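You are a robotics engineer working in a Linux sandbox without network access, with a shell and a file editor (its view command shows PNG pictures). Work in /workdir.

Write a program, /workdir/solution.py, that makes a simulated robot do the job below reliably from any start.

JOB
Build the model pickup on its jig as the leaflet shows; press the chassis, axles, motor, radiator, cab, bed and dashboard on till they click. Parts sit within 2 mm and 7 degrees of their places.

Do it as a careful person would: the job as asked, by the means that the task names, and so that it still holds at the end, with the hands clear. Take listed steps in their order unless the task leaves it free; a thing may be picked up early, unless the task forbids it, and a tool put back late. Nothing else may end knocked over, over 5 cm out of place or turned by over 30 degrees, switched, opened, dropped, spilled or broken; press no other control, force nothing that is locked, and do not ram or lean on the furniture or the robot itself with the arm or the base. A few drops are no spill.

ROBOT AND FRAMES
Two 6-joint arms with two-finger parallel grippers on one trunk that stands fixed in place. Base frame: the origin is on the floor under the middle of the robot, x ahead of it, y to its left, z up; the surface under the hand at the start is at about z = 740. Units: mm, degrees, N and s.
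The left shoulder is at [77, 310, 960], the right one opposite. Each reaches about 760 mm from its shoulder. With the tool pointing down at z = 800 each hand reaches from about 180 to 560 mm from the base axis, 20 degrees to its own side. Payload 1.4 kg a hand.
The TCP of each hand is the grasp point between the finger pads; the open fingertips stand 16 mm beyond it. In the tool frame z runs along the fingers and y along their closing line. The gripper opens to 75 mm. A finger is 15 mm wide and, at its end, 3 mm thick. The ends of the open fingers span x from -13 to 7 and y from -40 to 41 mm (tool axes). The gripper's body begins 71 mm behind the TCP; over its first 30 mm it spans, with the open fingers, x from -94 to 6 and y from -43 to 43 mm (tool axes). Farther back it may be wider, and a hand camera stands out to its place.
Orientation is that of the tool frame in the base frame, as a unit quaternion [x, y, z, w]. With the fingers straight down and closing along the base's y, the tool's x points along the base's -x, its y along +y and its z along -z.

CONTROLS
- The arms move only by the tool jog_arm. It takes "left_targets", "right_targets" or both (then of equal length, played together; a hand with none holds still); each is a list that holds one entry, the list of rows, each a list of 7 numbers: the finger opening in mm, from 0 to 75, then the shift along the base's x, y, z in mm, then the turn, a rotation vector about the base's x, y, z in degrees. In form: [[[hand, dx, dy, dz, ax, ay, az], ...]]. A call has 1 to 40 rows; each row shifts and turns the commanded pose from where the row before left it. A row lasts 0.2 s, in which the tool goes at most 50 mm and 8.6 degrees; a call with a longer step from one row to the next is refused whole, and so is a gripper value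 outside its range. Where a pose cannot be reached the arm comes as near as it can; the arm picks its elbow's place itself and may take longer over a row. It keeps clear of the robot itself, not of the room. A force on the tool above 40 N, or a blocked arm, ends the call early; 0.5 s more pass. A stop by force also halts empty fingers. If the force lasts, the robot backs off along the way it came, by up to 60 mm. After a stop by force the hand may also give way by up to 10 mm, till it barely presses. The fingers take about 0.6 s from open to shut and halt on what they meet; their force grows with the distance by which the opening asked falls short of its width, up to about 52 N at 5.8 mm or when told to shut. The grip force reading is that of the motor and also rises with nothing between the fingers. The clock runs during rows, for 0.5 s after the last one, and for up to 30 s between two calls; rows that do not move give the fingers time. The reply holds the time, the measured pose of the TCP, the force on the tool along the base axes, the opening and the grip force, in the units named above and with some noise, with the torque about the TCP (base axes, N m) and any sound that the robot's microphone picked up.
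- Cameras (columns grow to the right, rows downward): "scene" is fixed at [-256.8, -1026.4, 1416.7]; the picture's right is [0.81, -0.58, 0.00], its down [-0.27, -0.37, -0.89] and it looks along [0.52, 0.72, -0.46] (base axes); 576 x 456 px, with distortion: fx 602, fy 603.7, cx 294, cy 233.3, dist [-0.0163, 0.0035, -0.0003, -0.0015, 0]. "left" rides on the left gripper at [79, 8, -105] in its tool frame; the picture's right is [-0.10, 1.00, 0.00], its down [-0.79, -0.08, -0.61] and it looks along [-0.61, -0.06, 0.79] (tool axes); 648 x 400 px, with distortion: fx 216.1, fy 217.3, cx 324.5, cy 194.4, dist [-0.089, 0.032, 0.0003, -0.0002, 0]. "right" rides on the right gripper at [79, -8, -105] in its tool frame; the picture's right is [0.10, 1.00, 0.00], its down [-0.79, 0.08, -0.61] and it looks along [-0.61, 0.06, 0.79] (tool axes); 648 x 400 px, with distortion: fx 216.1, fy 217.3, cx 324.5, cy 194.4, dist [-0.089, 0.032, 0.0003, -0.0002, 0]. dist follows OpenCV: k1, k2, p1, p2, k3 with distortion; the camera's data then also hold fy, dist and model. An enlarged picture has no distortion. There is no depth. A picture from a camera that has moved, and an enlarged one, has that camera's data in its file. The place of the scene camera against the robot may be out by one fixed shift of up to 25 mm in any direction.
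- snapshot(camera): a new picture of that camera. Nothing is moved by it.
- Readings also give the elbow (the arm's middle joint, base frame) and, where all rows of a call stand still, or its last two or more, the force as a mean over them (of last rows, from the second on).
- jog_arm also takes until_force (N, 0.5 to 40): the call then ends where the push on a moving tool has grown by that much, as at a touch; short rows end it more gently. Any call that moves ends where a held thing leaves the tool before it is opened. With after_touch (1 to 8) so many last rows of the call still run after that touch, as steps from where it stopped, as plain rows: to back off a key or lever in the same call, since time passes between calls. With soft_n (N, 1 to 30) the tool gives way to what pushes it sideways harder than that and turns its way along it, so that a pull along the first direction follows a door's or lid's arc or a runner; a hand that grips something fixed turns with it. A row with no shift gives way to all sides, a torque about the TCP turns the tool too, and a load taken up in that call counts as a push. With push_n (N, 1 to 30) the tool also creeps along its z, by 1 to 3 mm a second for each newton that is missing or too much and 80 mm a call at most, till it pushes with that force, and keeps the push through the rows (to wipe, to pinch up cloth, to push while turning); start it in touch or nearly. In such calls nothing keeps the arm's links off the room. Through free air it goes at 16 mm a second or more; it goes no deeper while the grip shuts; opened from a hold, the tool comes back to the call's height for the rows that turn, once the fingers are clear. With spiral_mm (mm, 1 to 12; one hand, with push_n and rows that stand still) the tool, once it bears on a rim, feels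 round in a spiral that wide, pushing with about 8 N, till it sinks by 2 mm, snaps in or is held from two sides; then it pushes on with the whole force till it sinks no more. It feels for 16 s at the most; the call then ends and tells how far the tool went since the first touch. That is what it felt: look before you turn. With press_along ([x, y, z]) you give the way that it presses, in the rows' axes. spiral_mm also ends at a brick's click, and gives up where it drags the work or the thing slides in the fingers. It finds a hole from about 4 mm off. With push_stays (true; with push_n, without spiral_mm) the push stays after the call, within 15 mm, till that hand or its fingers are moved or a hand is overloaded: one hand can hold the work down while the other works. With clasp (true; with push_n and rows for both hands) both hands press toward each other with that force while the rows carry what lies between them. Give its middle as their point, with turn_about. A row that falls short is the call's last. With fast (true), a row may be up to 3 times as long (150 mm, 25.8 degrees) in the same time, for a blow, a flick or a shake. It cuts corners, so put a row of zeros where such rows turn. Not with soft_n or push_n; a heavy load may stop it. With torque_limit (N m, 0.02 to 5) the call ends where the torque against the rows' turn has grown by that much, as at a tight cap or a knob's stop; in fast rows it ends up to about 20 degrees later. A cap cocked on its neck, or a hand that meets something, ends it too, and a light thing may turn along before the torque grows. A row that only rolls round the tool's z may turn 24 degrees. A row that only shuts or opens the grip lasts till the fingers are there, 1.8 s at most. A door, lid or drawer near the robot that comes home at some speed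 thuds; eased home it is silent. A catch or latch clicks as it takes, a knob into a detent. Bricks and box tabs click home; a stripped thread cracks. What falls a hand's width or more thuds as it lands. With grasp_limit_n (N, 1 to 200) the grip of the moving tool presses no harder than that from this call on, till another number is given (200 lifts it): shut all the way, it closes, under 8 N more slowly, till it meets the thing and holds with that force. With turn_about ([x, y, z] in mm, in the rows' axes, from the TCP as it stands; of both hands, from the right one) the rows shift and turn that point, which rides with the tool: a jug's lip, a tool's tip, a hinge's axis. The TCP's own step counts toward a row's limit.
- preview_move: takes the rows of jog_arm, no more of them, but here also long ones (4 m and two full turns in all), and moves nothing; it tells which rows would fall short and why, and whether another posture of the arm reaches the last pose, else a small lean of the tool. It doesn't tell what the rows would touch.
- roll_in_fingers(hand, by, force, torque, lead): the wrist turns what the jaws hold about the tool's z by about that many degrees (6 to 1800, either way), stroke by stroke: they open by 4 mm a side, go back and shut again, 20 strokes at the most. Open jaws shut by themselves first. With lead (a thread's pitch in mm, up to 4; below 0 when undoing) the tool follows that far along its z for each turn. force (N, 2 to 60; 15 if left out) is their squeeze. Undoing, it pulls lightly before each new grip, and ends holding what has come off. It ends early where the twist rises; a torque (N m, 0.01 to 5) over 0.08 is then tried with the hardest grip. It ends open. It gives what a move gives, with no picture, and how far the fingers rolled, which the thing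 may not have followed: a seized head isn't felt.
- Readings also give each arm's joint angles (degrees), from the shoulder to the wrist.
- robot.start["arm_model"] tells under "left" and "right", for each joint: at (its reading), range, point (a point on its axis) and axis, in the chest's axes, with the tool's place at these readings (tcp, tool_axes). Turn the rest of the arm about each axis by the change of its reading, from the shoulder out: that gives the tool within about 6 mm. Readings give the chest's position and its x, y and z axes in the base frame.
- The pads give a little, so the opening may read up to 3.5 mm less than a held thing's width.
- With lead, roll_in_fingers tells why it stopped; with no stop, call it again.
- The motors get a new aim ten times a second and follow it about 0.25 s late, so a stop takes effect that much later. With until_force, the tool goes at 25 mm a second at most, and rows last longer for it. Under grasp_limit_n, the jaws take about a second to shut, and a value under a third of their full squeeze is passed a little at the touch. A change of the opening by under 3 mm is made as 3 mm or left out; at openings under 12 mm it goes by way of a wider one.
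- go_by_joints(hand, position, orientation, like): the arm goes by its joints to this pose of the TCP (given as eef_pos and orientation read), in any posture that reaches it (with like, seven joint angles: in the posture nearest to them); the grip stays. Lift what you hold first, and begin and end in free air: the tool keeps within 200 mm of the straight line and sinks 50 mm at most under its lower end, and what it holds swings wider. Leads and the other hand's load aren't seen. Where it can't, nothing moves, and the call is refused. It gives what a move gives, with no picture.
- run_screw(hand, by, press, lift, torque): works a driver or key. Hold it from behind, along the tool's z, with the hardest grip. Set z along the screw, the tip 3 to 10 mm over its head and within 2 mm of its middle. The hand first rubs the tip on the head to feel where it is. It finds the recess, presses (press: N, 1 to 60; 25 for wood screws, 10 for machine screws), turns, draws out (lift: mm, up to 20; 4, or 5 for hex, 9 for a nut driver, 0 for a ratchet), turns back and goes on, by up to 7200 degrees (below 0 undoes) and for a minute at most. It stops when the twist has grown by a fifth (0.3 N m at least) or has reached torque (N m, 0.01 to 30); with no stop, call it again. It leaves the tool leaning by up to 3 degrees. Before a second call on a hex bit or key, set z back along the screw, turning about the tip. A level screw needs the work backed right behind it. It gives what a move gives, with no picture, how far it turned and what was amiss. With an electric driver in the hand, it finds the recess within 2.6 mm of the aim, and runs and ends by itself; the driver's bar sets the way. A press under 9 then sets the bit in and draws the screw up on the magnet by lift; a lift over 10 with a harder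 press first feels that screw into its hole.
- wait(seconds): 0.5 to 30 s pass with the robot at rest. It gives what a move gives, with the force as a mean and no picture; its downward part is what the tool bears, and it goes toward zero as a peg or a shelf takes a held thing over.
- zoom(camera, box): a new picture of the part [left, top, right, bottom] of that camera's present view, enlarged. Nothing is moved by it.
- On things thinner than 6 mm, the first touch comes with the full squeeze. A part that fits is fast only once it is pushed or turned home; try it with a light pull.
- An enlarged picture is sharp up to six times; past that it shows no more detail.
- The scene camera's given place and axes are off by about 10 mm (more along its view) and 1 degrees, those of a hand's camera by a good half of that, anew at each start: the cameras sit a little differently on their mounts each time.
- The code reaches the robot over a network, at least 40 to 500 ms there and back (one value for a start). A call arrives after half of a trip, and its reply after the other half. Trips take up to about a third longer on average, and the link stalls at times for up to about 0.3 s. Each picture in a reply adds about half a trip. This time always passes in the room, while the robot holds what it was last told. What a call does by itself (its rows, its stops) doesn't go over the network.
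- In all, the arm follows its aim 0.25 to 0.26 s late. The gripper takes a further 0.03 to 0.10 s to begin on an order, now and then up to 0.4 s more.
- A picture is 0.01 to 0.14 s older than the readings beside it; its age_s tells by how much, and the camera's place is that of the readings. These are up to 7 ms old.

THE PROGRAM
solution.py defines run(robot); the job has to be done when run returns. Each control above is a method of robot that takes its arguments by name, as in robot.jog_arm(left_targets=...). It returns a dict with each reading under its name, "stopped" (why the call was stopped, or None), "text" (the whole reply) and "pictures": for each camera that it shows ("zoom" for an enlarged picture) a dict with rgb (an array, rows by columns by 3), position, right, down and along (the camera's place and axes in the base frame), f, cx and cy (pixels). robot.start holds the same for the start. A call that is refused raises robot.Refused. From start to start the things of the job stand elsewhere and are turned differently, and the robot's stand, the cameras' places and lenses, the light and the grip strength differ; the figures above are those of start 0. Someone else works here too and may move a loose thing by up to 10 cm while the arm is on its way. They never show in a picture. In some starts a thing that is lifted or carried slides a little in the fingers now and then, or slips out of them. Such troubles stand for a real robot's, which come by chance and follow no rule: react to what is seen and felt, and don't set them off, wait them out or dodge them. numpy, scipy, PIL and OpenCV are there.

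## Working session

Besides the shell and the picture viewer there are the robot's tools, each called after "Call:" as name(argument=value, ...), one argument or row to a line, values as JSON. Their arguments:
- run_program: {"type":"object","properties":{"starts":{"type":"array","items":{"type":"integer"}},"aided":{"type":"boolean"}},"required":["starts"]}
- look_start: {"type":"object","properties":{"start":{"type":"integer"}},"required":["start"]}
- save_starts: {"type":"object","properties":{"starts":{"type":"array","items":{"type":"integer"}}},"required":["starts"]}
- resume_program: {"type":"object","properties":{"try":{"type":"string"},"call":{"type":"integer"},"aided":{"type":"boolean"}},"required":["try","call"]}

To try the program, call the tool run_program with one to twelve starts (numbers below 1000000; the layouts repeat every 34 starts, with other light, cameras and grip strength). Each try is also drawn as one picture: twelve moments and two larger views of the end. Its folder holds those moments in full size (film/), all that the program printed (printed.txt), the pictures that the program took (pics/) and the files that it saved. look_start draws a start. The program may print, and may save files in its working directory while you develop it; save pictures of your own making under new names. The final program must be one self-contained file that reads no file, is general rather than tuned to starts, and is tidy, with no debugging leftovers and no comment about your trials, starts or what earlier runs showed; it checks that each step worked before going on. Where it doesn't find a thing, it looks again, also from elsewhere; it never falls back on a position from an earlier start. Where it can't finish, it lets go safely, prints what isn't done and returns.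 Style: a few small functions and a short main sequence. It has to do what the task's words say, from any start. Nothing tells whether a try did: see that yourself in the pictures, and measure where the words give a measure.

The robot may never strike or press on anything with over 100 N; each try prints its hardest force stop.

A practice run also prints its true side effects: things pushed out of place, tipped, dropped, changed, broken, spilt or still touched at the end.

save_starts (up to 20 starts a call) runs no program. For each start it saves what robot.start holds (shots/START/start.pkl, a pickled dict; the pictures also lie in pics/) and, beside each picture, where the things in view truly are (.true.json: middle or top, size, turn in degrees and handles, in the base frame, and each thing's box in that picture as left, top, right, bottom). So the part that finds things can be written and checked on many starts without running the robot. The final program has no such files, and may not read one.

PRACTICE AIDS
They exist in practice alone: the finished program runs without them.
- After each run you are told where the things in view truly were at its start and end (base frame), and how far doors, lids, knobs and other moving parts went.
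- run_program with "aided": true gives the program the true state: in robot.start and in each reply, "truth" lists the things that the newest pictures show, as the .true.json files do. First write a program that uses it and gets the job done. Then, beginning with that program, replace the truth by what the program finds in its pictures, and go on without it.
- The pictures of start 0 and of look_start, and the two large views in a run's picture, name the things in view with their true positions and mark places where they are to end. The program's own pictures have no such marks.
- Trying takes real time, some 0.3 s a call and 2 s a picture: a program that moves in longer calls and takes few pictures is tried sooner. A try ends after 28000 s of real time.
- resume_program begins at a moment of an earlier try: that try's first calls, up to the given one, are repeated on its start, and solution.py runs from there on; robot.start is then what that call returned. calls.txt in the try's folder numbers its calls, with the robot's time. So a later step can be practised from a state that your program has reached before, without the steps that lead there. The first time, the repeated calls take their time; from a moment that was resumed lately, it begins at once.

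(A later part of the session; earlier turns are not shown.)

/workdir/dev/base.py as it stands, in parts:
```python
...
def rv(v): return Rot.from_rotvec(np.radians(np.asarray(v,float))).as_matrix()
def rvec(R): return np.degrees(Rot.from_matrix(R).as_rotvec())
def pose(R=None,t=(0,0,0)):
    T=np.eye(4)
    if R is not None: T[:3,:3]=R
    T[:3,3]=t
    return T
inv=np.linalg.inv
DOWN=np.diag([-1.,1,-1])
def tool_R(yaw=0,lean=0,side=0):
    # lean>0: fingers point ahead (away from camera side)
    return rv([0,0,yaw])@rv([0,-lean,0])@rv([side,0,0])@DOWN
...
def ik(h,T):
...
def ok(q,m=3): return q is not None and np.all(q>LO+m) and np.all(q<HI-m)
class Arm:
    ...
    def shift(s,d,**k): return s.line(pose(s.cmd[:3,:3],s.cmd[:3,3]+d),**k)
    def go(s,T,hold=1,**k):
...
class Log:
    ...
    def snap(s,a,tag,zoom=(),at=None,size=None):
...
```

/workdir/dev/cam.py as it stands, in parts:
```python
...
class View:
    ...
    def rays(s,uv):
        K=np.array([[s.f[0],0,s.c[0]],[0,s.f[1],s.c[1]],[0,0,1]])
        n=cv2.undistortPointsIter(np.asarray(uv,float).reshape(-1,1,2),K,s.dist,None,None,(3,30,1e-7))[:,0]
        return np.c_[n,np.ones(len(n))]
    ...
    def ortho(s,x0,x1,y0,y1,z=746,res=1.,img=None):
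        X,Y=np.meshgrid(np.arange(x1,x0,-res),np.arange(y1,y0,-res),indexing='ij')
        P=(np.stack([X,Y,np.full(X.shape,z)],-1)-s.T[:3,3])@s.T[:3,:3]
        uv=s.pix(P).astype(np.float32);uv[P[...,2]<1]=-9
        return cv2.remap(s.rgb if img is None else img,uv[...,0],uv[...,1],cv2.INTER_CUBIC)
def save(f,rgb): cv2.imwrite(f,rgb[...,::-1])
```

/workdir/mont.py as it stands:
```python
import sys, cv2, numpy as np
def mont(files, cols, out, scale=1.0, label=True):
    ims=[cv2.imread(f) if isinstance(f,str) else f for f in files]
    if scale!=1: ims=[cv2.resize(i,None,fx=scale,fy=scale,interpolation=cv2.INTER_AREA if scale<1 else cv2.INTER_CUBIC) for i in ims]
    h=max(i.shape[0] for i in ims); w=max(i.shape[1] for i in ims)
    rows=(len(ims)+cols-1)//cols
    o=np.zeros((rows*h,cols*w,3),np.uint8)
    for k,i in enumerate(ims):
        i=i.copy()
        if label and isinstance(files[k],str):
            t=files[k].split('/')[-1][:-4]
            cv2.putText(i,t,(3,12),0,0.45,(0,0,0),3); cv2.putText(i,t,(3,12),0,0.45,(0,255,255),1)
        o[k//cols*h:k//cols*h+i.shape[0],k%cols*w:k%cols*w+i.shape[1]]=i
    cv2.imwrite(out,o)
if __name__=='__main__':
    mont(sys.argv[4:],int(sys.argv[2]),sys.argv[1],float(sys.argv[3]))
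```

View /workdir/m.png

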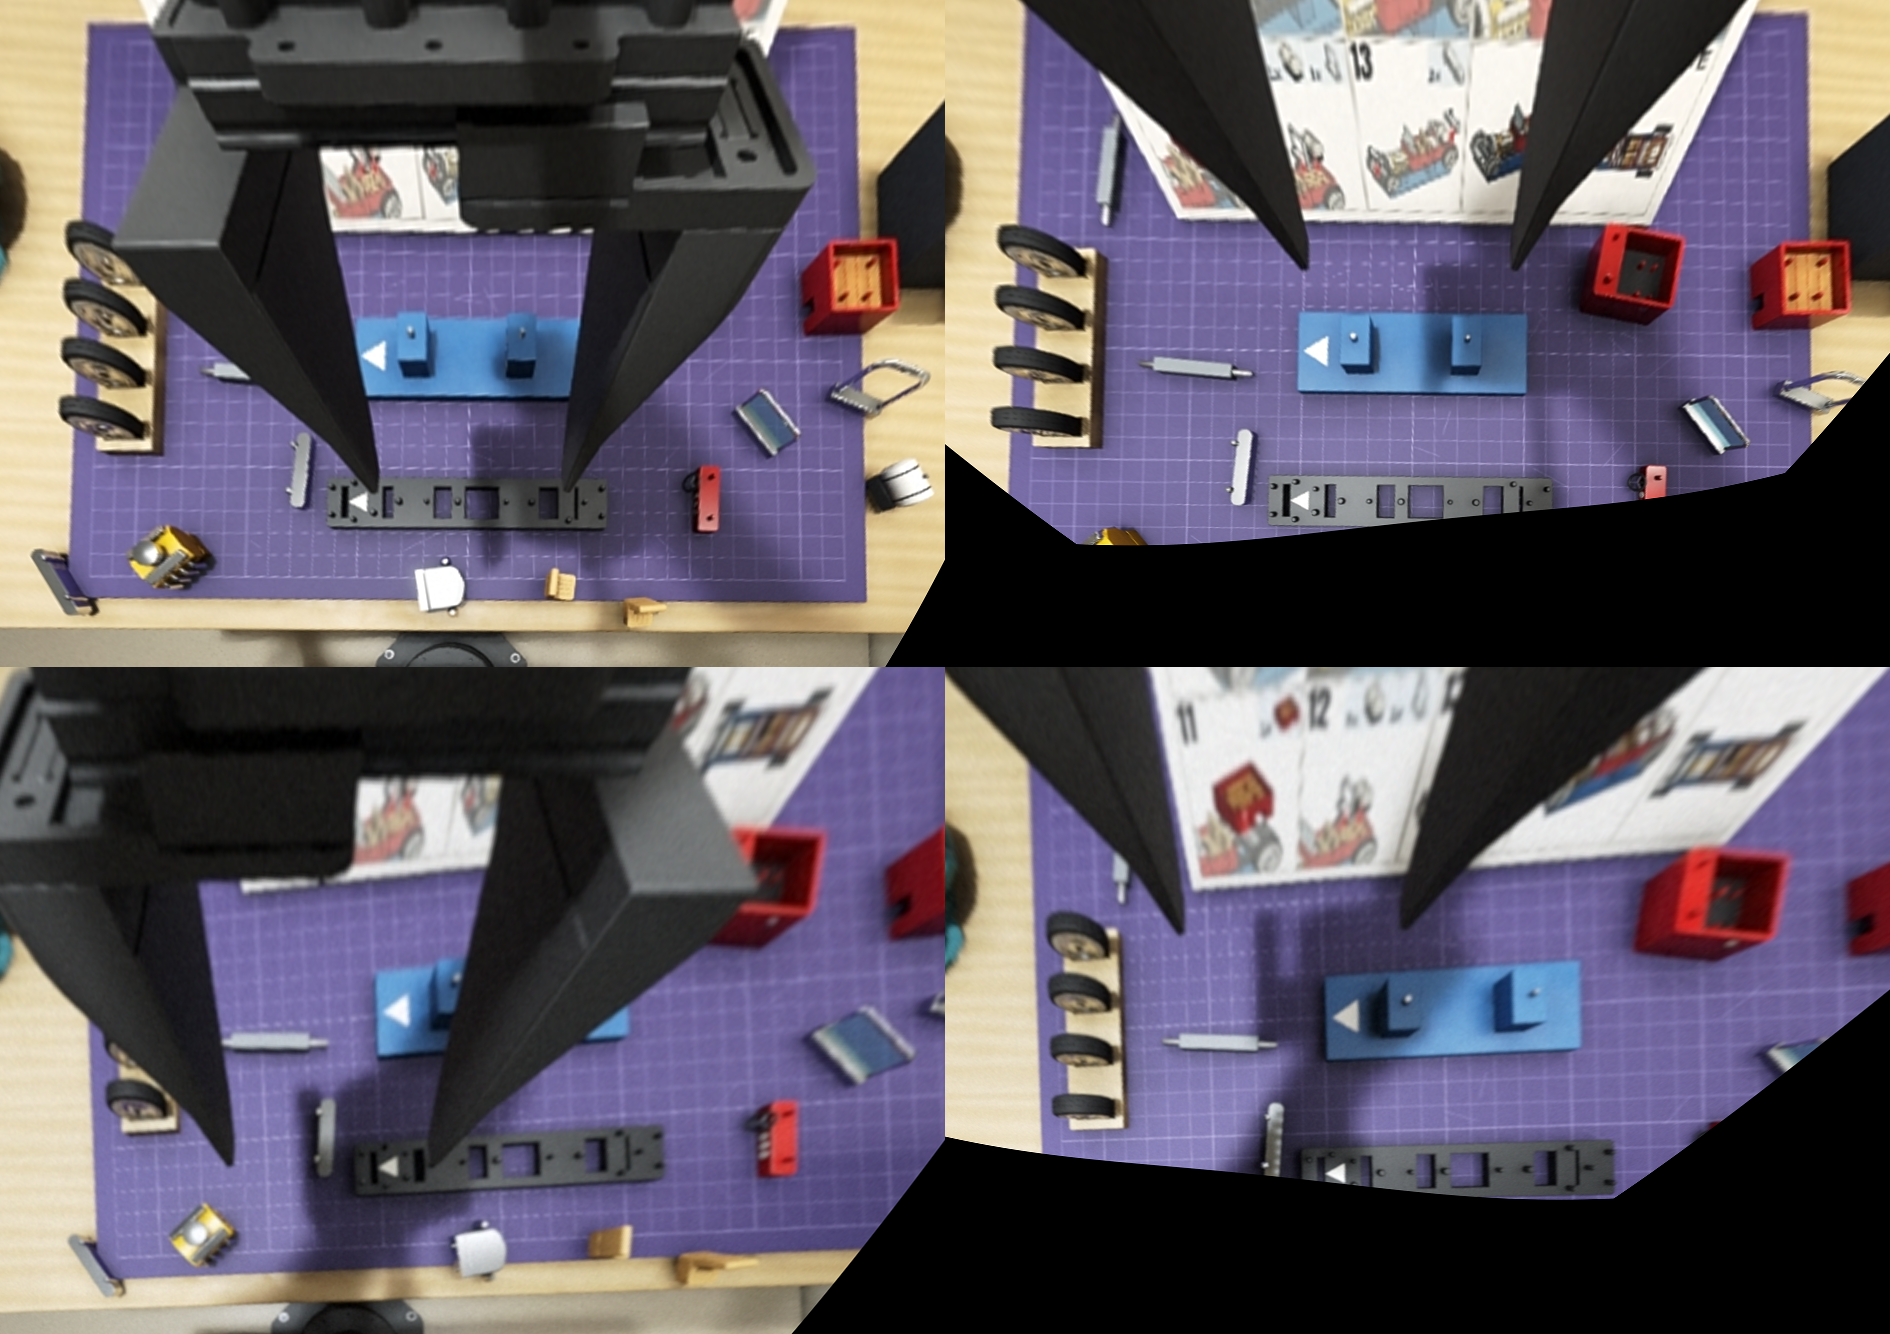

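```bash
cd /workdir; cat > dev/grid.py <<'EOF'
from cam import *
def purple(rgb):
    f=cv2.GaussianBlur(rgb.astype(np.float32),(0,0),1.0)+4
    r,g,b=f[...,0],f[...,1],f[...,2]
    return (b>1.25*g)&(r>1.02*g)&(b>1.05*r)
def ridges(rgb,sig=1.1,thr=0.012):
    g=np.log(cv2.GaussianBlur(rgb.astype(np.float32)@np.float32([.35,.5,.15]),(0,0),sig)+10)
    gx=cv2.Sobel(g,-1,1,0,ksize=1)/2;gy=cv2.Sobel(g,-1,0,1,ksize=1)/2
    xx=cv2.Sobel(g,-1,2,0,ksize=1);yy=cv2.Sobel(g,-1,0,2,ksize=1);xy=cv2.Sobel(gx,-1,0,1,ksize=1)/2
    lam=(xx+yy)/2-np.hypot((xx-yy)/2,xy)
    m=cv2.erode(purple(rgb).astype(np.uint8),np.ones((5,5),np.uint8))>0
    y,x=np.nonzero(m&(lam<-thr))
    sm=lambda a:cv2.GaussianBlur(a,(0,0),1.5)[y,x]
    w=np.maximum(-lam,0)
    a=0.5*np.arctan2(-sm(2*xy*w),-sm((xx-yy)*w))
    n=np.c_[np.cos(a),np.sin(a)]
    t=-(gx[y,x]*n[:,0]+gy[y,x]*n[:,1])/lam[y,x]
    k=np.abs(t[:,None]*n).max(1)<0.55
    return (np.c_[x,y]+t[:,None]*n)[k],n[k],-lam[y,x][k]
EOF
python3 - <<'EOF'
import sys; sys.path.insert(0,'dev')
from grid import *
from scipy.optimize import least_squares, minimize
L=pickle.load(open('runs/004_start0/log.pkl','rb'))
out=[]
for i in (4,5,11):
    v=View(L[i]['pic']);uv,n,s=ridges(v.rgb,thr=0.006)
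    a=v.rays(uv);b=v.rays(uv+np.c_[-n[:,1],n[:,0]]);N=np.cross(a,b);N/=np.linalg.norm(N,axis=1)[:,None]
    R=v.T[:3,:3]
    for sc in(.1,.05,.03):
        W=N@R.T; ax=np.argmin(abs(W[:,:2]),1)
        f=lambda w:(N@(rv(w)@R).T)[np.arange(len(N)),ax]
        w=least_squares(f,np.zeros(3),loss='cauchy',f_scale=sc).x;R=rv(w)@R
    print(i,len(uv),rvec(R@v.T[:3,:3].T))
    def pts(R):
        d=a@R.T;return v.T[:3,3]+d*((746-v.T[2,3])/d[:,2:])
    P=pts(R);best=[]
    for k in(0,1):
        ps=np.arange(12,30,.02);S=abs(np.exp(2j*np.pi*P[ax==1-k,k][:,None]/ps).mean(0));best.append(ps[S.argmax()]);print(k,ps[S.argmax()],S.max())
    def cost(x):
        P=pts(rv(x[:3])@R);return -sum(abs(np.exp(2j*np.pi*P[ax==1-k,k]/x[3+k]).mean()) for k in(0,1))
    r=minimize(cost,np.r_[0,0,0,best],method='Powell');print(r.x,r.fun)
    v.T[:3,:3]=rv(r.x[:3])@R
    P=pts(v.T[:3,:3])
    o=v.ortho(180,780,-520,330,res=0.9)
    for p in P: cv2.circle(o,(int((330-p[1])/.9+.5),int((780-p[0])/.9+.5)),0,(0,255,0))
    out.append(o)
save('m.png',np.hstack(out[::2]))
EOF
```

```text
4 6494 [ 2.44935475  0.44100778 -0.31951669]
0 18.299999999999866 0.2677883867133443
1 18.939999999999852 0.5071405007501647
[ 0.05089073 -0.92369434 -0.3225203  18.57581844 19.10228409] -0.8537117003922545
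5 9638 [4.02157305 1.74869814 0.25156758]
0 21.059999999999807 0.36783918109787056
1 19.739999999999835 0.25437603541265535
[-4.16708746 -2.78766057  0.37803221 20.13074354 20.12019652] -1.8015023697363466
11 8186 [-2.09574111  2.9910784  -1.72779632]
0 23.519999999999754 0.3890632262694506
1 25.819999999999705 0.2414949031909657
[ 0.32339833 -1.25179799 -0.33954756 23.54133714 25.77273338] -0.7256526801828694
```

View /workdir/m.png

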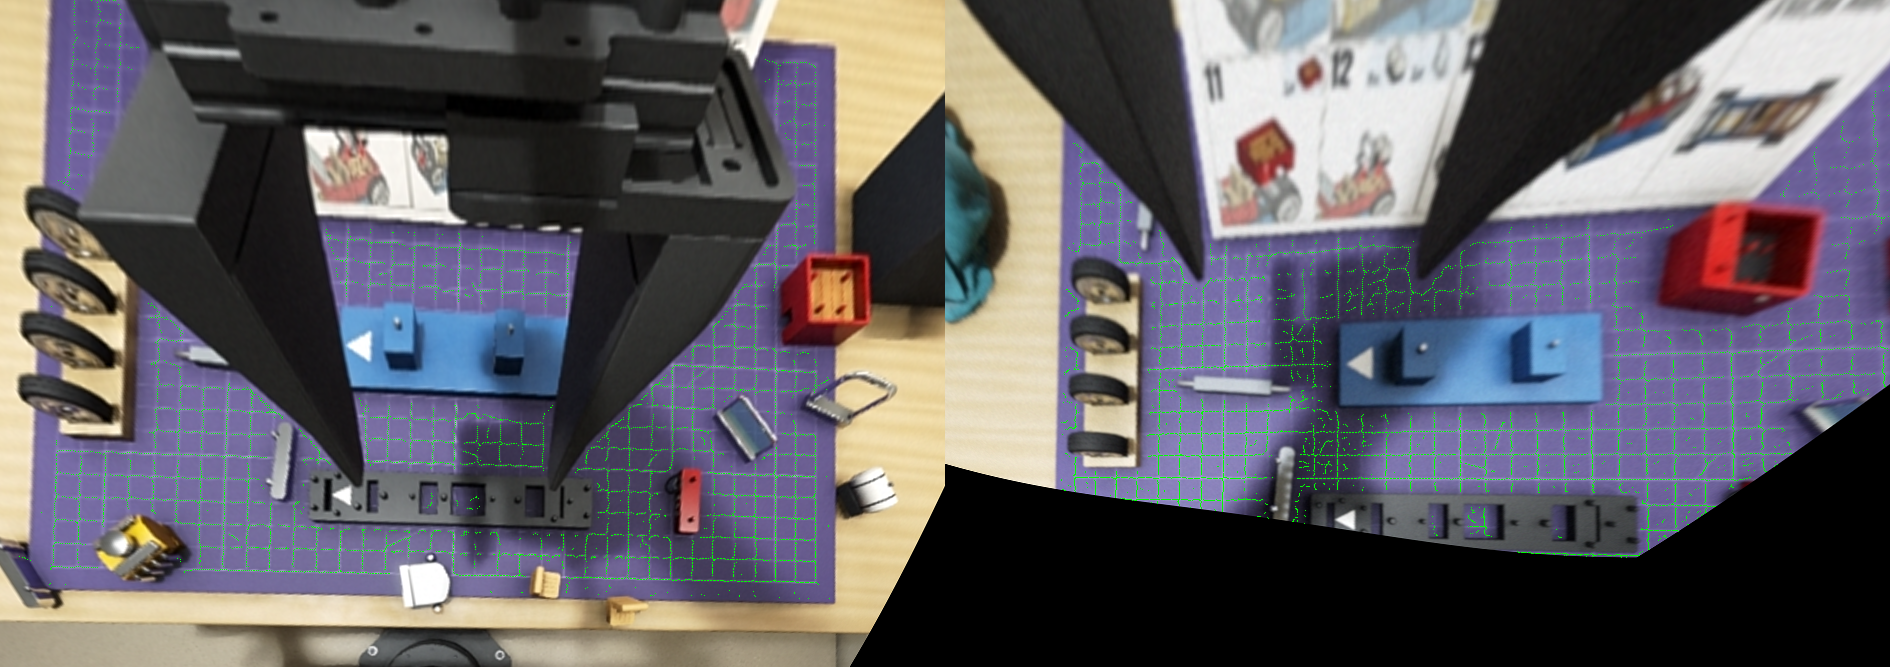

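```bash
cd /workdir; cat >> dev/grid.py <<'EOF'
PITCH=20.
def grid_fit(v,T0,z0=0.,org=(0,0),seeds=6,sig0=(8,4),debug=False):
    """returns camera pose whose grid phase matches org, nearest to T0"""
    uv,n,s=ridges(v.rgb,thr=0.006)
    if len(uv)<200: return None
    k=np.argsort(-s)[:5000];uv,n,s=uv[k],n[k],s[k]
    a=v.rays(uv);b=v.rays(uv+np.c_[-n[:,1],n[:,0]])
    def plane(T,a):
        d=a@T[:3,:3].T;lam=(z0-T[2,3])/np.minimum(d[:,2],-1e-3)
        return T[:3,3]+d*lam[:,None],d,lam
    P,d,lam=plane(T0,a);Q=plane(T0,b)[0]-P
    ax=np.argmin(abs(Q[:,:2]),1);I=np.arange(len(a))
    k=(abs(Q[I,ax])<0.4*abs(Q[I,1-ax]))&(lam<600)&(d[:,2]<-0.3*np.linalg.norm(d,axis=1))
    a,P,ax,lam=a[k],P[k],ax[k],lam[k];I=np.arange(len(a))
    if len(a)<150: return None
    best=None;rng=np.random.default_rng(0)
    w=1/np.linalg.norm(P-T0[:3,3],axis=1)**3
    for t in range(seeds):
        c=P[rng.choice(len(P),p=w/w.sum())];m=np.linalg.norm(P-c,axis=1)<50
        if min((ax[m]==0).sum(),(ax[m]==1).sum())<30: continue
        yw,sc=[g.ravel() for g in np.meshgrid(np.radians(np.arange(-8,9,2)),np.arange(.86,1.15,.035))]
        D=(P[m,0]-c[0]+1j*(P[m,1]-c[1]))[:,None]*np.exp(1j*yw)*sc
        ph=[np.exp(2j*np.pi*u/PITCH).mean(0) for u in(D.real[ax[m]==0],D.imag[ax[m]==1])]
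        j=[abs(p).argmax() for p in ph]
        r=np.where(ax[m]==0,D.real[:,j[0]]-np.angle(ph[0][j[0]])/2/np.pi*PITCH,D.imag[:,j[1]]-np.angle(ph[1][j[1]])/2/np.pi*PITCH)
        goal=np.zeros(len(a));goal[m]=np.round(r/PITCH)*PITCH+(np.round((c[:2]-org)/PITCH)*PITCH+org)[ax[m]]
        use=m.copy();use[m]=abs(r-np.round(r/PITCH)*PITCH)<3
        T=T0.copy();prior=np.diag(1/np.r_[30,30,sig0[0],np.radians([sig0[1]]*3)]**2)
        for it in range(16):
            X,d,lam=plane(T,a)
            g=np.eye(3)[ax];g[:,2]=-d[I,ax]/d[:,2]
            J=np.c_[g,np.cross(X-T[:3,3],g)]
            sd=lam/v.f[0]*np.linalg.norm(g,axis=1)*.5
            if it>1:
                goal=np.round((X[I,ax]-np.array(org)[ax])/PITCH)*PITCH+np.array(org)[ax]
                u=np.sqrt(((J@C)*J).sum(1))*6
                use=u<3
                scale=np.hypot(u,sd*1.5)
            else: scale=np.full(len(a),2.)
            r=X[I,ax]-goal
            W=use/sd**2/(1+(r/scale)**2)**2
            x=np.r_[T[:3,3]-T0[:3,3],np.radians(rvec(T[:3,:3]@T0[:3,:3].T))]
            C=inv(J.T@(J*W[:,None])+prior*30)
            dx=-C@(J.T@(W*r)+30*prior@x)
            T=pose(rv(np.degrees(dx[3:]))@T[:3,:3],T[:3,3]+dx[:3])
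        score=np.mean(abs(r)<np.minimum(2*sd+.3,2))
        if best is None or score>best[0]: best=(score,T,C,len(a),np.median(abs(r/sd))*.5,X[abs(r)<2*sd],ax[abs(r)<2*sd])
        if score>.7: break
    if best is None: return None
    T=best[1];T[:2,3]-=np.round((T[:2,3]-T0[:2,3])/PITCH)*PITCH
    return best
EOF
cat > solution.py <<'EOF'
import sys; sys.path.insert(0,'/workdir/dev')
from base import *
def run(robot):
    R=Arm(robot,'right');L=Arm(robot,'left');lg=Log(robot)
    rng=np.random.default_rng(1)
    R.go(pose(DOWN,[270,-450,980]))
    for a,s in((L,1),(R,-1)):
        n=0
        while n<50:
            T=pose(tool_R(rng.uniform(-150,150),rng.uniform(-30,30),rng.uniform(-25,25)),[rng.uniform(250,480),-90+s*rng.uniform(-80,330),rng.uniform(850,900)])
            q=ik(a.h,T)
            if not ok(q,5) or (T@[-94,0,-80,1])[2]<850 or (T@[79,0,-105,1])[2]<870 or (T@[0,0,-240,1])[0]>520 or min((T@[0,0,-160,1])[0],(T@[90,0,-105,1])[0],(T@[-94,0,-80,1])[0])<200: continue
            a.go(pose(a.cmd[:3,:3],[*a.cmd[:2,3],max(a.cmd[2,3],890)])) if ok(ik(a.h,pose(a.cmd[:3,:3],[*a.cmd[:2,3],max(a.cmd[2,3],890)]))) else 0
            a.go(T);lg.snap(a,'cal');n+=1
            if n%10==0:
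                for d in ([5,0,0],[-5,0,0],[0,5,0],[0,-5,0],[0,0,5],[0,0,-5]):
                    a.shift(d);lg.snap(a,'fine')
        a.go(pose(DOWN,[270,450*s,980]))
    lg.save()
EOF
```

```text
(no output)
```

Call:
run_program(
  starts=[0,12],
)

```text
start 0: the program ran to its end; ended at 846 s after 579 calls; force stops 0; side effects: none; picture: runs/005_start0/film.png
truly, at the start (base frame, mm): chrome truck bumper middle [252.0, 267.0, 754.0], turned 123.0 degrees; whitewall wheel middle [384.0, 211.0, 773.0], turned -90.0 degrees; whitewall wheel middle [430.0, 211.0, 773.0], turned -90.0 degrees; chrome truck bumper middle [351.0, 58.0, 754.0], turned -95.0 degrees; whitewall wheel middle [476.0, 211.0, 773.0], turned -90.0 degrees; whitewall wheel middle [522.0, 211.0, 773.0], turned -90.0 degrees; tan bucket seat middle [250.0, -171.0, 763.0], turned 83.0 degrees; tan bucket seat middle [225.0, -242.0, 761.0], turned 5.0 degrees; chrome windshield middle [392.0, -349.0, 761.0], turned -52.0 degrees; chrome roll bar middle [419.0, -437.0, 769.0], turned 158.0 degrees; white fuel tank middle [340.0, -468.0, 756.0], turned 118.0 degrees; black chassis middle [323.0, -90.0, 754.0], turned -90.0 degrees; gray axle middle [438.0, 101.0, 751.0], turned 175.0 degrees; gray axle middle [615.0, 180.0, 751.0], turned -95.0 degrees; yellow truck motor middle [272.0, 164.0, 765.0], turned -49.0 degrees; chrome radiator shell middle [248.0, -68.0, 753.0], turned -120.0 degrees
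truly, at the end (base frame, mm): chrome truck bumper middle [252.0, 267.0, 754.0], turned 123.0 degrees; whitewall wheel middle [384.0, 211.0, 773.0], turned -90.0 degrees; whitewall wheel middle [430.0, 211.0, 773.0], turned -90.0 degrees; chrome truck bumper middle [351.0, 58.0, 754.0], turned -95.0 degrees; whitewall wheel middle [476.0, 211.0, 773.0], turned -90.0 degrees; whitewall wheel middle [522.0, 211.0, 773.0], turned -90.0 degrees; tan bucket seat middle [250.0, -171.0, 763.0], turned 83.0 degrees; tan bucket seat middle [225.0, -242.0, 761.0], turned 5.0 degrees; chrome windshield middle [392.0, -349.0, 761.0], turned -52.0 degrees; chrome roll bar middle [419.0, -437.0, 769.0], turned 158.0 degrees; white fuel tank middle [340.0, -468.0, 756.0], turned 118.0 degrees; black chassis middle [323.0, -90.0, 754.0], turned -90.0 degrees; gray axle middle [438.0, 101.0, 751.0], turned 175.0 degrees; gray axle middle [615.0, 180.0, 751.0], turned -95.0 degrees; yellow truck motor middle [272.0, 164.0, 765.0], turned -49.0 degrees; chrome radiator shell middle [248.0, -68.0, 753.0], turned -120.0 degrees

start 12: the program ran to its end; ended at 864 s after 579 calls; force stops 0; side effects: none; picture: runs/005_start12/film.png
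truly, at the start (base frame, mm): chrome truck bumper middle [306.0, 326.0, 753.0], turned 50.0 degrees; whitewall wheel middle [384.0, 261.0, 773.0], turned -90.0 degrees; whitewall wheel middle [430.0, 261.0, 773.0], turned -90.0 degrees; chrome truck bumper middle [255.0, 220.0, 754.0], turned 5.0 degrees; whitewall wheel middle [476.0, 261.0, 773.0], turned -90.0 degrees; whitewall wheel middle [522.0, 261.0, 773.0], turned -90.0 degrees; tan bucket seat middle [231.0, -66.0, 762.0], turned 125.0 degrees; tan bucket seat middle [388.0, -149.0, 763.0], turned 109.0 degrees; chrome windshield middle [242.0, -181.0, 761.0], turned -44.0 degrees; chrome roll bar middle [255.0, -325.0, 769.0], turned -166.0 degrees; white fuel tank middle [406.0, -416.0, 754.0], turned 62.0 degrees; black chassis middle [323.0, -40.0, 754.0], turned -90.0 degrees; gray axle middle [497.0, 192.0, 751.0], turned -103.0 degrees; gray axle middle [525.0, 4.0, 751.0], turned 170.0 degrees; yellow truck motor middle [404.0, 191.0, 765.0], turned 8.0 degrees; chrome radiator shell middle [366.0, -86.0, 753.0], turned -1.0 degrees
truly, at the end (base frame, mm): chrome truck bumper middle [306.0, 326.0, 753.0], turned 50.0 degrees; whitewall wheel middle [384.0, 261.0, 773.0], turned -90.0 degrees; whitewall wheel middle [430.0, 261.0, 773.0], turned -90.0 degrees; chrome truck bumper middle [255.0, 220.0, 754.0], turned 5.0 degrees; whitewall wheel middle [476.0, 261.0, 773.0], turned -90.0 degrees; whitewall wheel middle [522.0, 261.0, 773.0], turned -90.0 degrees; tan bucket seat middle [231.0, -66.0, 762.0], turned 125.0 degrees; tan bucket seat middle [388.0, -149.0, 763.0], turned 109.0 degrees; chrome windshield middle [242.0, -181.0, 761.0], turned -44.0 degrees; chrome roll bar middle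 [255.0, -325.0, 769.0], turned -166.0 degrees; white fuel tank middle [406.0, -416.0, 754.0], turned 62.0 degrees; black chassis middle [323.0, -40.0, 754.0], turned -90.0 degrees; gray axle middle [497.0, 192.0, 751.0], turned -103.0 degrees; gray axle middle [525.0, 4.0, 751.0], turned 170.0 degrees; yellow truck motor middle [404.0, 191.0, 765.0], turned 8.0 degrees; chrome radiator shell middle [366.0, -86.0, 753.0], turned -1.0 degrees
```

```bash
cd /workdir; cat runs/00[56]*/printed.txt; python3 - <<'EOF'
import sys; sys.path.insert(0,'dev')
from grid import *
import time
L=pickle.load(open('runs/004_start0/log.pkl','rb'))
for i,l in enumerate(L):
    v=View(l['pic']);t=time.time();b=grid_fit(v,v.T,746)
    if b: print(i,l['h'],round(b[0],2),b[3],round(b[4],2),(b[1][:3,3]-v.T[:3,3]).round(1),rvec(b[1][:3,:3]@v.T[:3,:3].T).round(2),np.sqrt(np.diag(b[2]))[:3].round(2),round(time.time()-t,2))
EOF
```

```text
0 right 0.95 4112 0.18 [-8.3  9.8 -0.7] [ 0.75 -1.91  0.41] [0.1  0.07 0.11] 0.04
1 right 0.98 4562 0.16 [-9.1  8.3 -1.4] [ 0.55 -1.41  0.4 ] [0.09 0.07 0.08] 0.03
2 right 0.95 4288 0.18 [-7.9  9.6  0. ] [ 0.39 -1.6   0.29] [0.11 0.08 0.07] 0.03
3 right 0.99 4528 0.15 [-8.7 -9.7 -0.4] [ 0.22 -1.14  0.6 ] [0.1  0.07 0.05] 0.03
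4 right 0.96 4326 0.18 [-7.4 -9.9 -0.8] [ 0.02 -1.41  0.34] [0.08 0.08 0.05] 0.03
5 right 0.99 4548 0.14 [-8.5 -9.3 -1.7] [-0.18 -0.97  0.64] [0.08 0.06 0.03] 0.03
6 left 0.91 3049 0.21 [ 6.3 -9.  -1.4] [ 1.96  1.9  -2.26] [0.14 0.09 0.18] 0.02
7 left 0.95 4418 0.19 [ 4.6 -9.8 -1.3] [ 2.5   2.18 -1.44] [0.12 0.07 0.12] 0.02
8 left 0.91 4125 0.24 [ 5.6 -6.2 -3.1] [ 3.09  1.07 -2.22] [0.11 0.07 0.1 ] 0.03
9 left 0.97 4489 0.2 [ 4.6 -8.5 -2.8] [ 3.28  1.57 -1.71] [0.09 0.06 0.07] 0.03
10 left 0.96 4390 0.2 [ 4.6 -5.3 -5.5] [ 3.59  0.13 -2.25] [0.09 0.08 0.07] 0.03
11 left 0.97 4464 0.17 [ 4.  -6.6 -5.9] [ 3.7   0.61 -1.64] [0.1  0.07 0.05] 0.02
12 right 0.98 4519 0.13 [-7.9  7.7 -5.6] [-0.54 -0.89  0.59] [0.06 0.05 0.04] 0.03
13 right 0.68 1348 0.31 [-7.3 -9.5 -7.3] [-1.17 -0.74  0.77] [0.57 0.33 0.6 ] 0.03
```

```bash
cd /workdir; cat > dev/calfit.py <<'EOF'
import sys; sys.path.insert(0,'dev')
from grid import *
def frames(h,q):
    s=1 if h=='right' else -1
    T1=pose(rv([0,0,q[0]*s]),[60,-300*s,960.1]);T2=T1@pose(rv([0,q[1],0]),[20,0,0]);T3=T2@pose(rv([0,q[2],0]),[0,0,264]);T4=T3@pose(rv([0,q[3],0]),[-60,0,245])
    T5=T4@pose(rv([s*(q[4]-90),0,0]),[0,0,74]);T6=T5@pose(rv([0,0,s*q[5]]))
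    F=[T1,T2,T3,T4,T5,T6]
    A=np.array([T1[:3,2]*s,T2[:3,1],T3[:3,1],T4[:3,1],T5[:3,0]*s,T6[:3,2]*s]);P=np.array([T[:3,3] for T in F])
    return F,A,P
def design(h,q,Tc,dq):
    F,A,P=frames(h,q);c=Tc[:3,3]
    J=np.r_[np.cross(A,c-P).T*np.pi/180,A.T]
    coms=[(F[1]@[0,0,132,1])[:3],(F[2]@[-50,0,130,1])[:3],(F[3]@[0,0,50,1])[:3],(F[5]@[0,0,70,1])[:3]];m=[1.2,1.0,.4,1.0];own=[1,2,3,5]
    tau=np.array([sum(np.cross(p-P[j],[0,0,-9.81e-3*mm])@A[j] for p,mm,o in zip(coms,m,own) if o>=j) for j in range(6)])
    R=Tc[:3,:3];Z=np.zeros((3,3))
    cam=np.block([[R,Z],[Z,R]])
    base=np.block([[np.eye(3),np.cross(np.eye(3),c-P[0]).T*np.pi/180],[Z,np.eye(3)]])
    link=np.array([np.r_[F[1][:3,2],0,0,0],np.r_[F[2][:3,2],0,0,0]]).T
    geo=np.concatenate([np.block([[f[:3,:3],np.cross(f[:3,:3].T,c-f[:3,3]).T*np.pi/180],[Z,f[:3,:3]]]) for f in F[:5]],1)
    qr=np.radians(q)
    return dict(off=J,cam=cam,base=base,flex=(J*tau)[:,1:5],lash=(J*np.tanh(tau/.05))[:,1:5],link=link,gain=J*qr,sin=np.c_[J*np.sin(qr),J*np.cos(qr)],dirn=J*dq,geo=geo),tau
def load(f):
    L=pickle.load(open(f,'rb'));D=[];prev={};sg={}
    for l in L:
        v=View(l['pic']);h=l['h']
        d=l['q']-prev.get(h,l['q']);prev[h]=l['q'];sg[h]=np.clip(sg.get(h,np.zeros(6))+d/.3,-1,1)
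        b=grid_fit(v,v.T,746)
        if b is None or b[0]<.7: continue
        X,tau=design(h,l['q'],v.T,sg[h])
        D.append(dict(h=h,X=X,tau=tau,y=np.r_[b[1][:3,3]-v.T[:3,3],rvec(b[1][:3,:3]@v.T[:3,:3].T)],tag=l['tag'],q=l['q'],C=b[2],Tc=v.T,T=l['T'],dq=sg[h]))
    return D
if __name__=='__main__':
  np.set_printoptions(precision=2,suppress=True,linewidth=200)
  for f in sys.argv[1:]:
    D=load(f);pickle.dump(D,open(f+'.cal','wb'))
    for h in('left','right'):
        E=[d for d in D if d['h']==h];print(f,h,len(E))
        Y=np.array([d['y'] for d in E]);w=np.array([1,1,1,5,5,5.])
        # unwrap using orientation-only fit first
        def fit(keys,Y,w,reg=.05):
            X=np.array([np.concatenate([d['X'][k] for k in keys],1) for d in E])
            A=(X*w[:,None]).reshape(-1,X.shape[2]);p=np.linalg.solve(A.T@A+reg*np.eye(A.shape[1]),A.T@(Y*w).ravel());return p,X@p
        best=None
        p,pr=fit(['off','cam','base','flex'],Y,np.array([0,0,1,5,5,5.]),1)
        for it in range(5):
            e=Y[:,:2]-pr[:,:2];m=np.angle(np.exp(2j*np.pi*e/20).mean(0))*20/2/np.pi
            Y[:,:2]-=np.round((e-m)/20)*20
            p,pr=fit(['off','cam','base','flex'],Y,w)
        for d,y in zip(E,Y): d['y']=y
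        print('raw mean',Y.mean(0),'std',Y.std(0))
        for keys in(['off','cam','base'],['off','cam','base','flex'],['off','cam','base','flex','lash'],['off','cam','base','flex','lash','dirn'],['off','cam','base','flex','lash','dirn','gain'],['off','cam','base','flex','lash','dirn','sin'],['off','cam','base','flex','lash','dirn','geo']):
            p,pr=fit(keys,Y,w);print(keys[-1],(Y-pr).std(0))
            if keys[-1]=='gain':
                i=0
                for k in keys: n=E[0]['X'][k].shape[1];print('     ',k,p[i:i+n]);i+=n
    pickle.dump(D,open(f+'.cal','wb'))
EOF
python3 dev/calfit.py runs/005_start0/log.pkl runs/005_start12/log.pkl
```

```text
runs/005_start0/log.pkl left 80
raw mean [-13.7   10.13  -7.19   3.18   0.75  -1.26] std [4.61 3.43 5.44 0.61 1.2  0.48]
base [0.81 0.88 0.48 0.17 0.15 0.13]
flex [0.71 0.81 0.32 0.06 0.09 0.12]
lash [0.72 0.79 0.31 0.07 0.07 0.12]
dirn [0.58 0.52 0.25 0.06 0.06 0.07]
gain [0.57 0.52 0.25 0.06 0.06 0.07]
      off [ 0.31 -0.19 -0.06  2.62  0.85 -1.51]
      cam [ 1.46 -3.35  3.32 -0.09  1.    0.18]
      base [-8.62  7.47 -5.4  -0.02 -0.3  -0.31]
      flex [0.04 0.02 0.31 1.35]
      lash [-0.19 -0.06  0.13  0.02]
      dirn [-0.13 -0.01  0.02 -0.01 -0.06 -0.01]
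      gain [-0.03  0.03 -0.04  0.06  0.62  0.02]
sin [0.57 0.51 0.25 0.05 0.06 0.07]
geo [0.5  0.5  0.24 0.06 0.06 0.07]
runs/005_start0/log.pkl right 80
raw mean [ -2.74 -10.    -1.33   0.15  -0.75   0.54] std [4.37 7.39 2.44 0.66 0.54 0.25]
base [0.54 0.69 0.35 0.14 0.17 0.14]
flex [0.47 0.65 0.23 0.05 0.06 0.13]
lash [0.47 0.64 0.22 0.05 0.06 0.13]
dirn [0.39 0.33 0.21 0.05 0.05 0.06]
gain [0.37 0.33 0.2  0.05 0.05 0.05]
      off [-0.11  0.11  0.39 -0.16 -0.15 -0.33]
      cam [ 0.41 -7.18 -5.85 -0.85  0.04 -0.5 ]
      base [ 1.9  -9.34 -1.94 -0.09 -1.29 -0.11]
      flex [ 0.07 -0.02  0.32 -0.08]
      lash [0.11 0.39 0.07 0.05]
      dirn [-0.15 -0.01  0.01  0.02 -0.03  0.01]
      gain [ 0.12 -0.14 -0.09 -0.23 -0.3  -0.02]
sin [0.34 0.32 0.18 0.04 0.05 0.05]
geo [0.36 0.33 0.2  0.04 0.05 0.06]
runs/005_start12/log.pkl left 80
raw mean [-0.47 -0.67 -4.85 -1.43 -0.85  0.51] std [4.48 5.8  3.56 0.19 0.5  0.33]
base [0.6  0.65 0.4  0.16 0.14 0.12]
flex [0.49 0.6  0.25 0.06 0.07 0.12]
lash [0.49 0.58 0.25 0.06 0.06 0.12]
dirn [0.39 0.41 0.21 0.05 0.06 0.07]
gain [0.39 0.41 0.21 0.05 0.06 0.07]
      off [-0.17  0.09  0.   -1.81 -0.98  0.83]
      cam [ 0.03  3.03  7.72 -0.03 -0.28  0.34]
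      base [-5.26  1.82 -1.01  0.08 -0.87  0.17]
      flex [0.03 0.05 0.39 0.  ]
      lash [0.09 0.   0.09 0.05]
      dirn [-0.1  -0.02  0.01 -0.   -0.05 -0.03]
      gain [ 0.01  0.15  0.01  0.14 -0.23  0.  ]
sin [0.39 0.41 0.21 0.05 0.06 0.06]
geo [0.38 0.41 0.2  0.05 0.06 0.07]
runs/005_start12/log.pkl right 32
raw mean [-3.29  3.08  5.63 -0.78 -0.78  3.95] std [2.8  3.4  1.66 0.73 0.83 0.3 ]
base [0.42 0.98 0.76 0.18 0.18 0.13]
flex [0.51 0.97 0.65 0.12 0.12 0.12]
lash [0.5  0.97 0.66 0.12 0.12 0.12]
dirn [0.57 0.84 0.67 0.12 0.12 0.06]
gain [0.55 0.77 0.62 0.13 0.1  0.06]
      off [ 0.04  0.07 -0.32 -1.24  0.6  -1.7 ]
      cam [ 0.45  0.42 -8.58 -0.29  1.29 -1.9 ]
      base [ 0.99  3.77 -2.35  0.11 -1.33  0.04]
      flex [ 0.14 -0.09  1.54  0.97]
      lash [ 0.07 -0.32 -0.06 -0.  ]
      dirn [-0.13 -0.    0.02  0.02 -0.    0.02]
      gain [ 0.07 -0.24  0.48  1.34 -0.02 -0.03]
sin [0.54 0.75 0.61 0.13 0.1  0.06]
geo [0.46 0.82 0.6  0.11 0.1  0.06]
```

```bash
cd /workdir; python3 - <<'EOF'
import sys; sys.path.insert(0,'dev')
from grid import *
from mont import mont
ims=[]
for i in range(20):
    d=pickle.load(open(f'shots/{i}/start.pkl','rb'))
    h='right' if d['left_eef_pos'][1]>400 else 'left'
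    ims.append(d['pictures'][h]['rgb'][:270,:,::-1].copy())
    for h in('left','right'):
        f=cv2.GaussianBlur(d['pictures'][h]['rgb'].astype(np.float32),(0,0),1)+4
        r,g,b=f[...,0],f[...,1],f[...,2];m=(b>1.2*g)&(r>.85*g)&(b>r)&(b>50)
        print(i,h,m.sum(),np.median(f[m],0).round(),np.percentile((b/g)[m],[10,50,90]).round(2),np.percentile((r/g)[m],[10,50,90]).round(2),end=' | ')
    print()
mont(ims,3,'m.png')
EOF
```

```text
0 left 24587 [119. 110. 167.] [1.44 1.52 1.59] [1.06 1.09 1.11] | 0 right 42313 [104.  95. 138.] [1.34 1.45 1.52] [1.06 1.1  1.13] | 
1 left 20816 [152. 140. 209.] [1.39 1.49 1.53] [1.07 1.09 1.11] | 1 right 45693 [117. 110. 162.] [1.38 1.48 1.56] [1.04 1.06 1.09] | 
2 left 17928 [135. 114. 163.] [1.32 1.41 1.46] [1.16 1.18 1.21] | 2 right 32896 [125. 110. 156.] [1.32 1.4  1.49] [1.1  1.12 1.15] | 
3 left 31316 [101.  87. 133.] [1.4  1.51 1.6 ] [1.11 1.15 1.18] | 3 right 27977 [134. 122. 175.] [1.38 1.45 1.54] [1.08 1.1  1.14] | 
4 left 21995 [136. 124. 186.] [1.42 1.5  1.55] [1.08 1.1  1.13] | 4 right 54696 [119. 109. 160.] [1.39 1.47 1.54] [1.07 1.09 1.11] | 
5 left 21286 [128. 110. 153.] [1.31 1.39 1.43] [1.15 1.17 1.2 ] | 5 right 40613 [126. 106. 147.] [1.28 1.35 1.44] [1.15 1.17 1.21] | 
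6 left 40990 [105.  91. 133.] [1.28 1.43 1.53] [1.1  1.14 1.17] | 6 right 37774 [ 95.  83. 124.] [1.32 1.44 1.54] [1.09 1.12 1.16] | 
7 left 19932 [138. 122. 180.] [1.37 1.47 1.5 ] [1.1  1.12 1.14] | 7 right 34272 [107.  98. 149.] [1.41 1.5  1.58] [1.05 1.08 1.11] | 
8 left 38066 [ 98.  87. 145.] [1.46 1.61 1.71] [1.07 1.11 1.14] | 8 right 37455 [100.  91. 145.] [1.44 1.53 1.64] [1.06 1.08 1.11] | 
9 left 56782 [122. 101. 144.] [1.29 1.4  1.46] [1.14 1.19 1.22] | 9 right 63048 [ 98.  84. 118.] [1.32 1.39 1.47] [1.13 1.16 1.19] | 
10 left 61277 [113. 103. 163.] [1.38 1.55 1.63] [1.04 1.08 1.11] | 10 right 61155 [106.  94. 139.] [1.4  1.49 1.56] [1.09 1.12 1.14] | 
11 left 65789 [108.  98. 156.] [1.4  1.54 1.63] [1.04 1.08 1.11] | 11 right 41924 [100.  85. 126.] [1.34 1.45 1.53] [1.13 1.16 1.19] | 
12 left 60062 [108.  95. 148.] [1.36 1.51 1.58] [1.07 1.12 1.15] | 12 right 53478 [ 85.  82. 133.] [1.46 1.57 1.67] [0.99 1.02 1.05] | 
13 left 37756 [101.  91. 142.] [1.4  1.52 1.62] [1.05 1.09 1.12] | 13 right 27797 [127. 114. 163.] [1.38 1.44 1.54] [1.1  1.11 1.15] | 
14 left 30312 [129. 116. 183.] [1.41 1.55 1.62] [1.06 1.1  1.12] | 14 right 65071 [105.  91. 134.] [1.38 1.48 1.61] [1.12 1.15 1.17] | 
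15 left 65880 [114. 101. 153.] [1.39 1.5  1.56] [1.08 1.12 1.15] | 15 right 63427 [105.  90. 128.] [1.35 1.44 1.51] [1.13 1.16 1.19] | 
16 left 63255 [111. 101. 158.] [1.39 1.53 1.6 ] [1.05 1.09 1.11] | 16 right 52453 [109.  99. 147.] [1.41 1.49 1.59] [1.07 1.1  1.13] | 
17 left 73454 [123. 106. 160.] [1.37 1.48 1.54] [1.1  1.15 1.18] | 17 right 58633 [111.  96. 141.] [1.39 1.47 1.54] [1.13 1.15 1.18] | 
18 left 19479 [105.  91. 126.] [1.35 1.4  1.45] [1.14 1.16 1.19] | 18 right 44859 [128. 111. 149.] [1.29 1.34 1.4 ] [1.13 1.16 1.18] | 
19 left 22956 [120. 104. 149.] [1.36 1.43 1.49] [1.13 1.15 1.18] | 19 right 53247 [117.  99. 131.] [1.27 1.34 1.42] [1.16 1.19 1.22] | 
```

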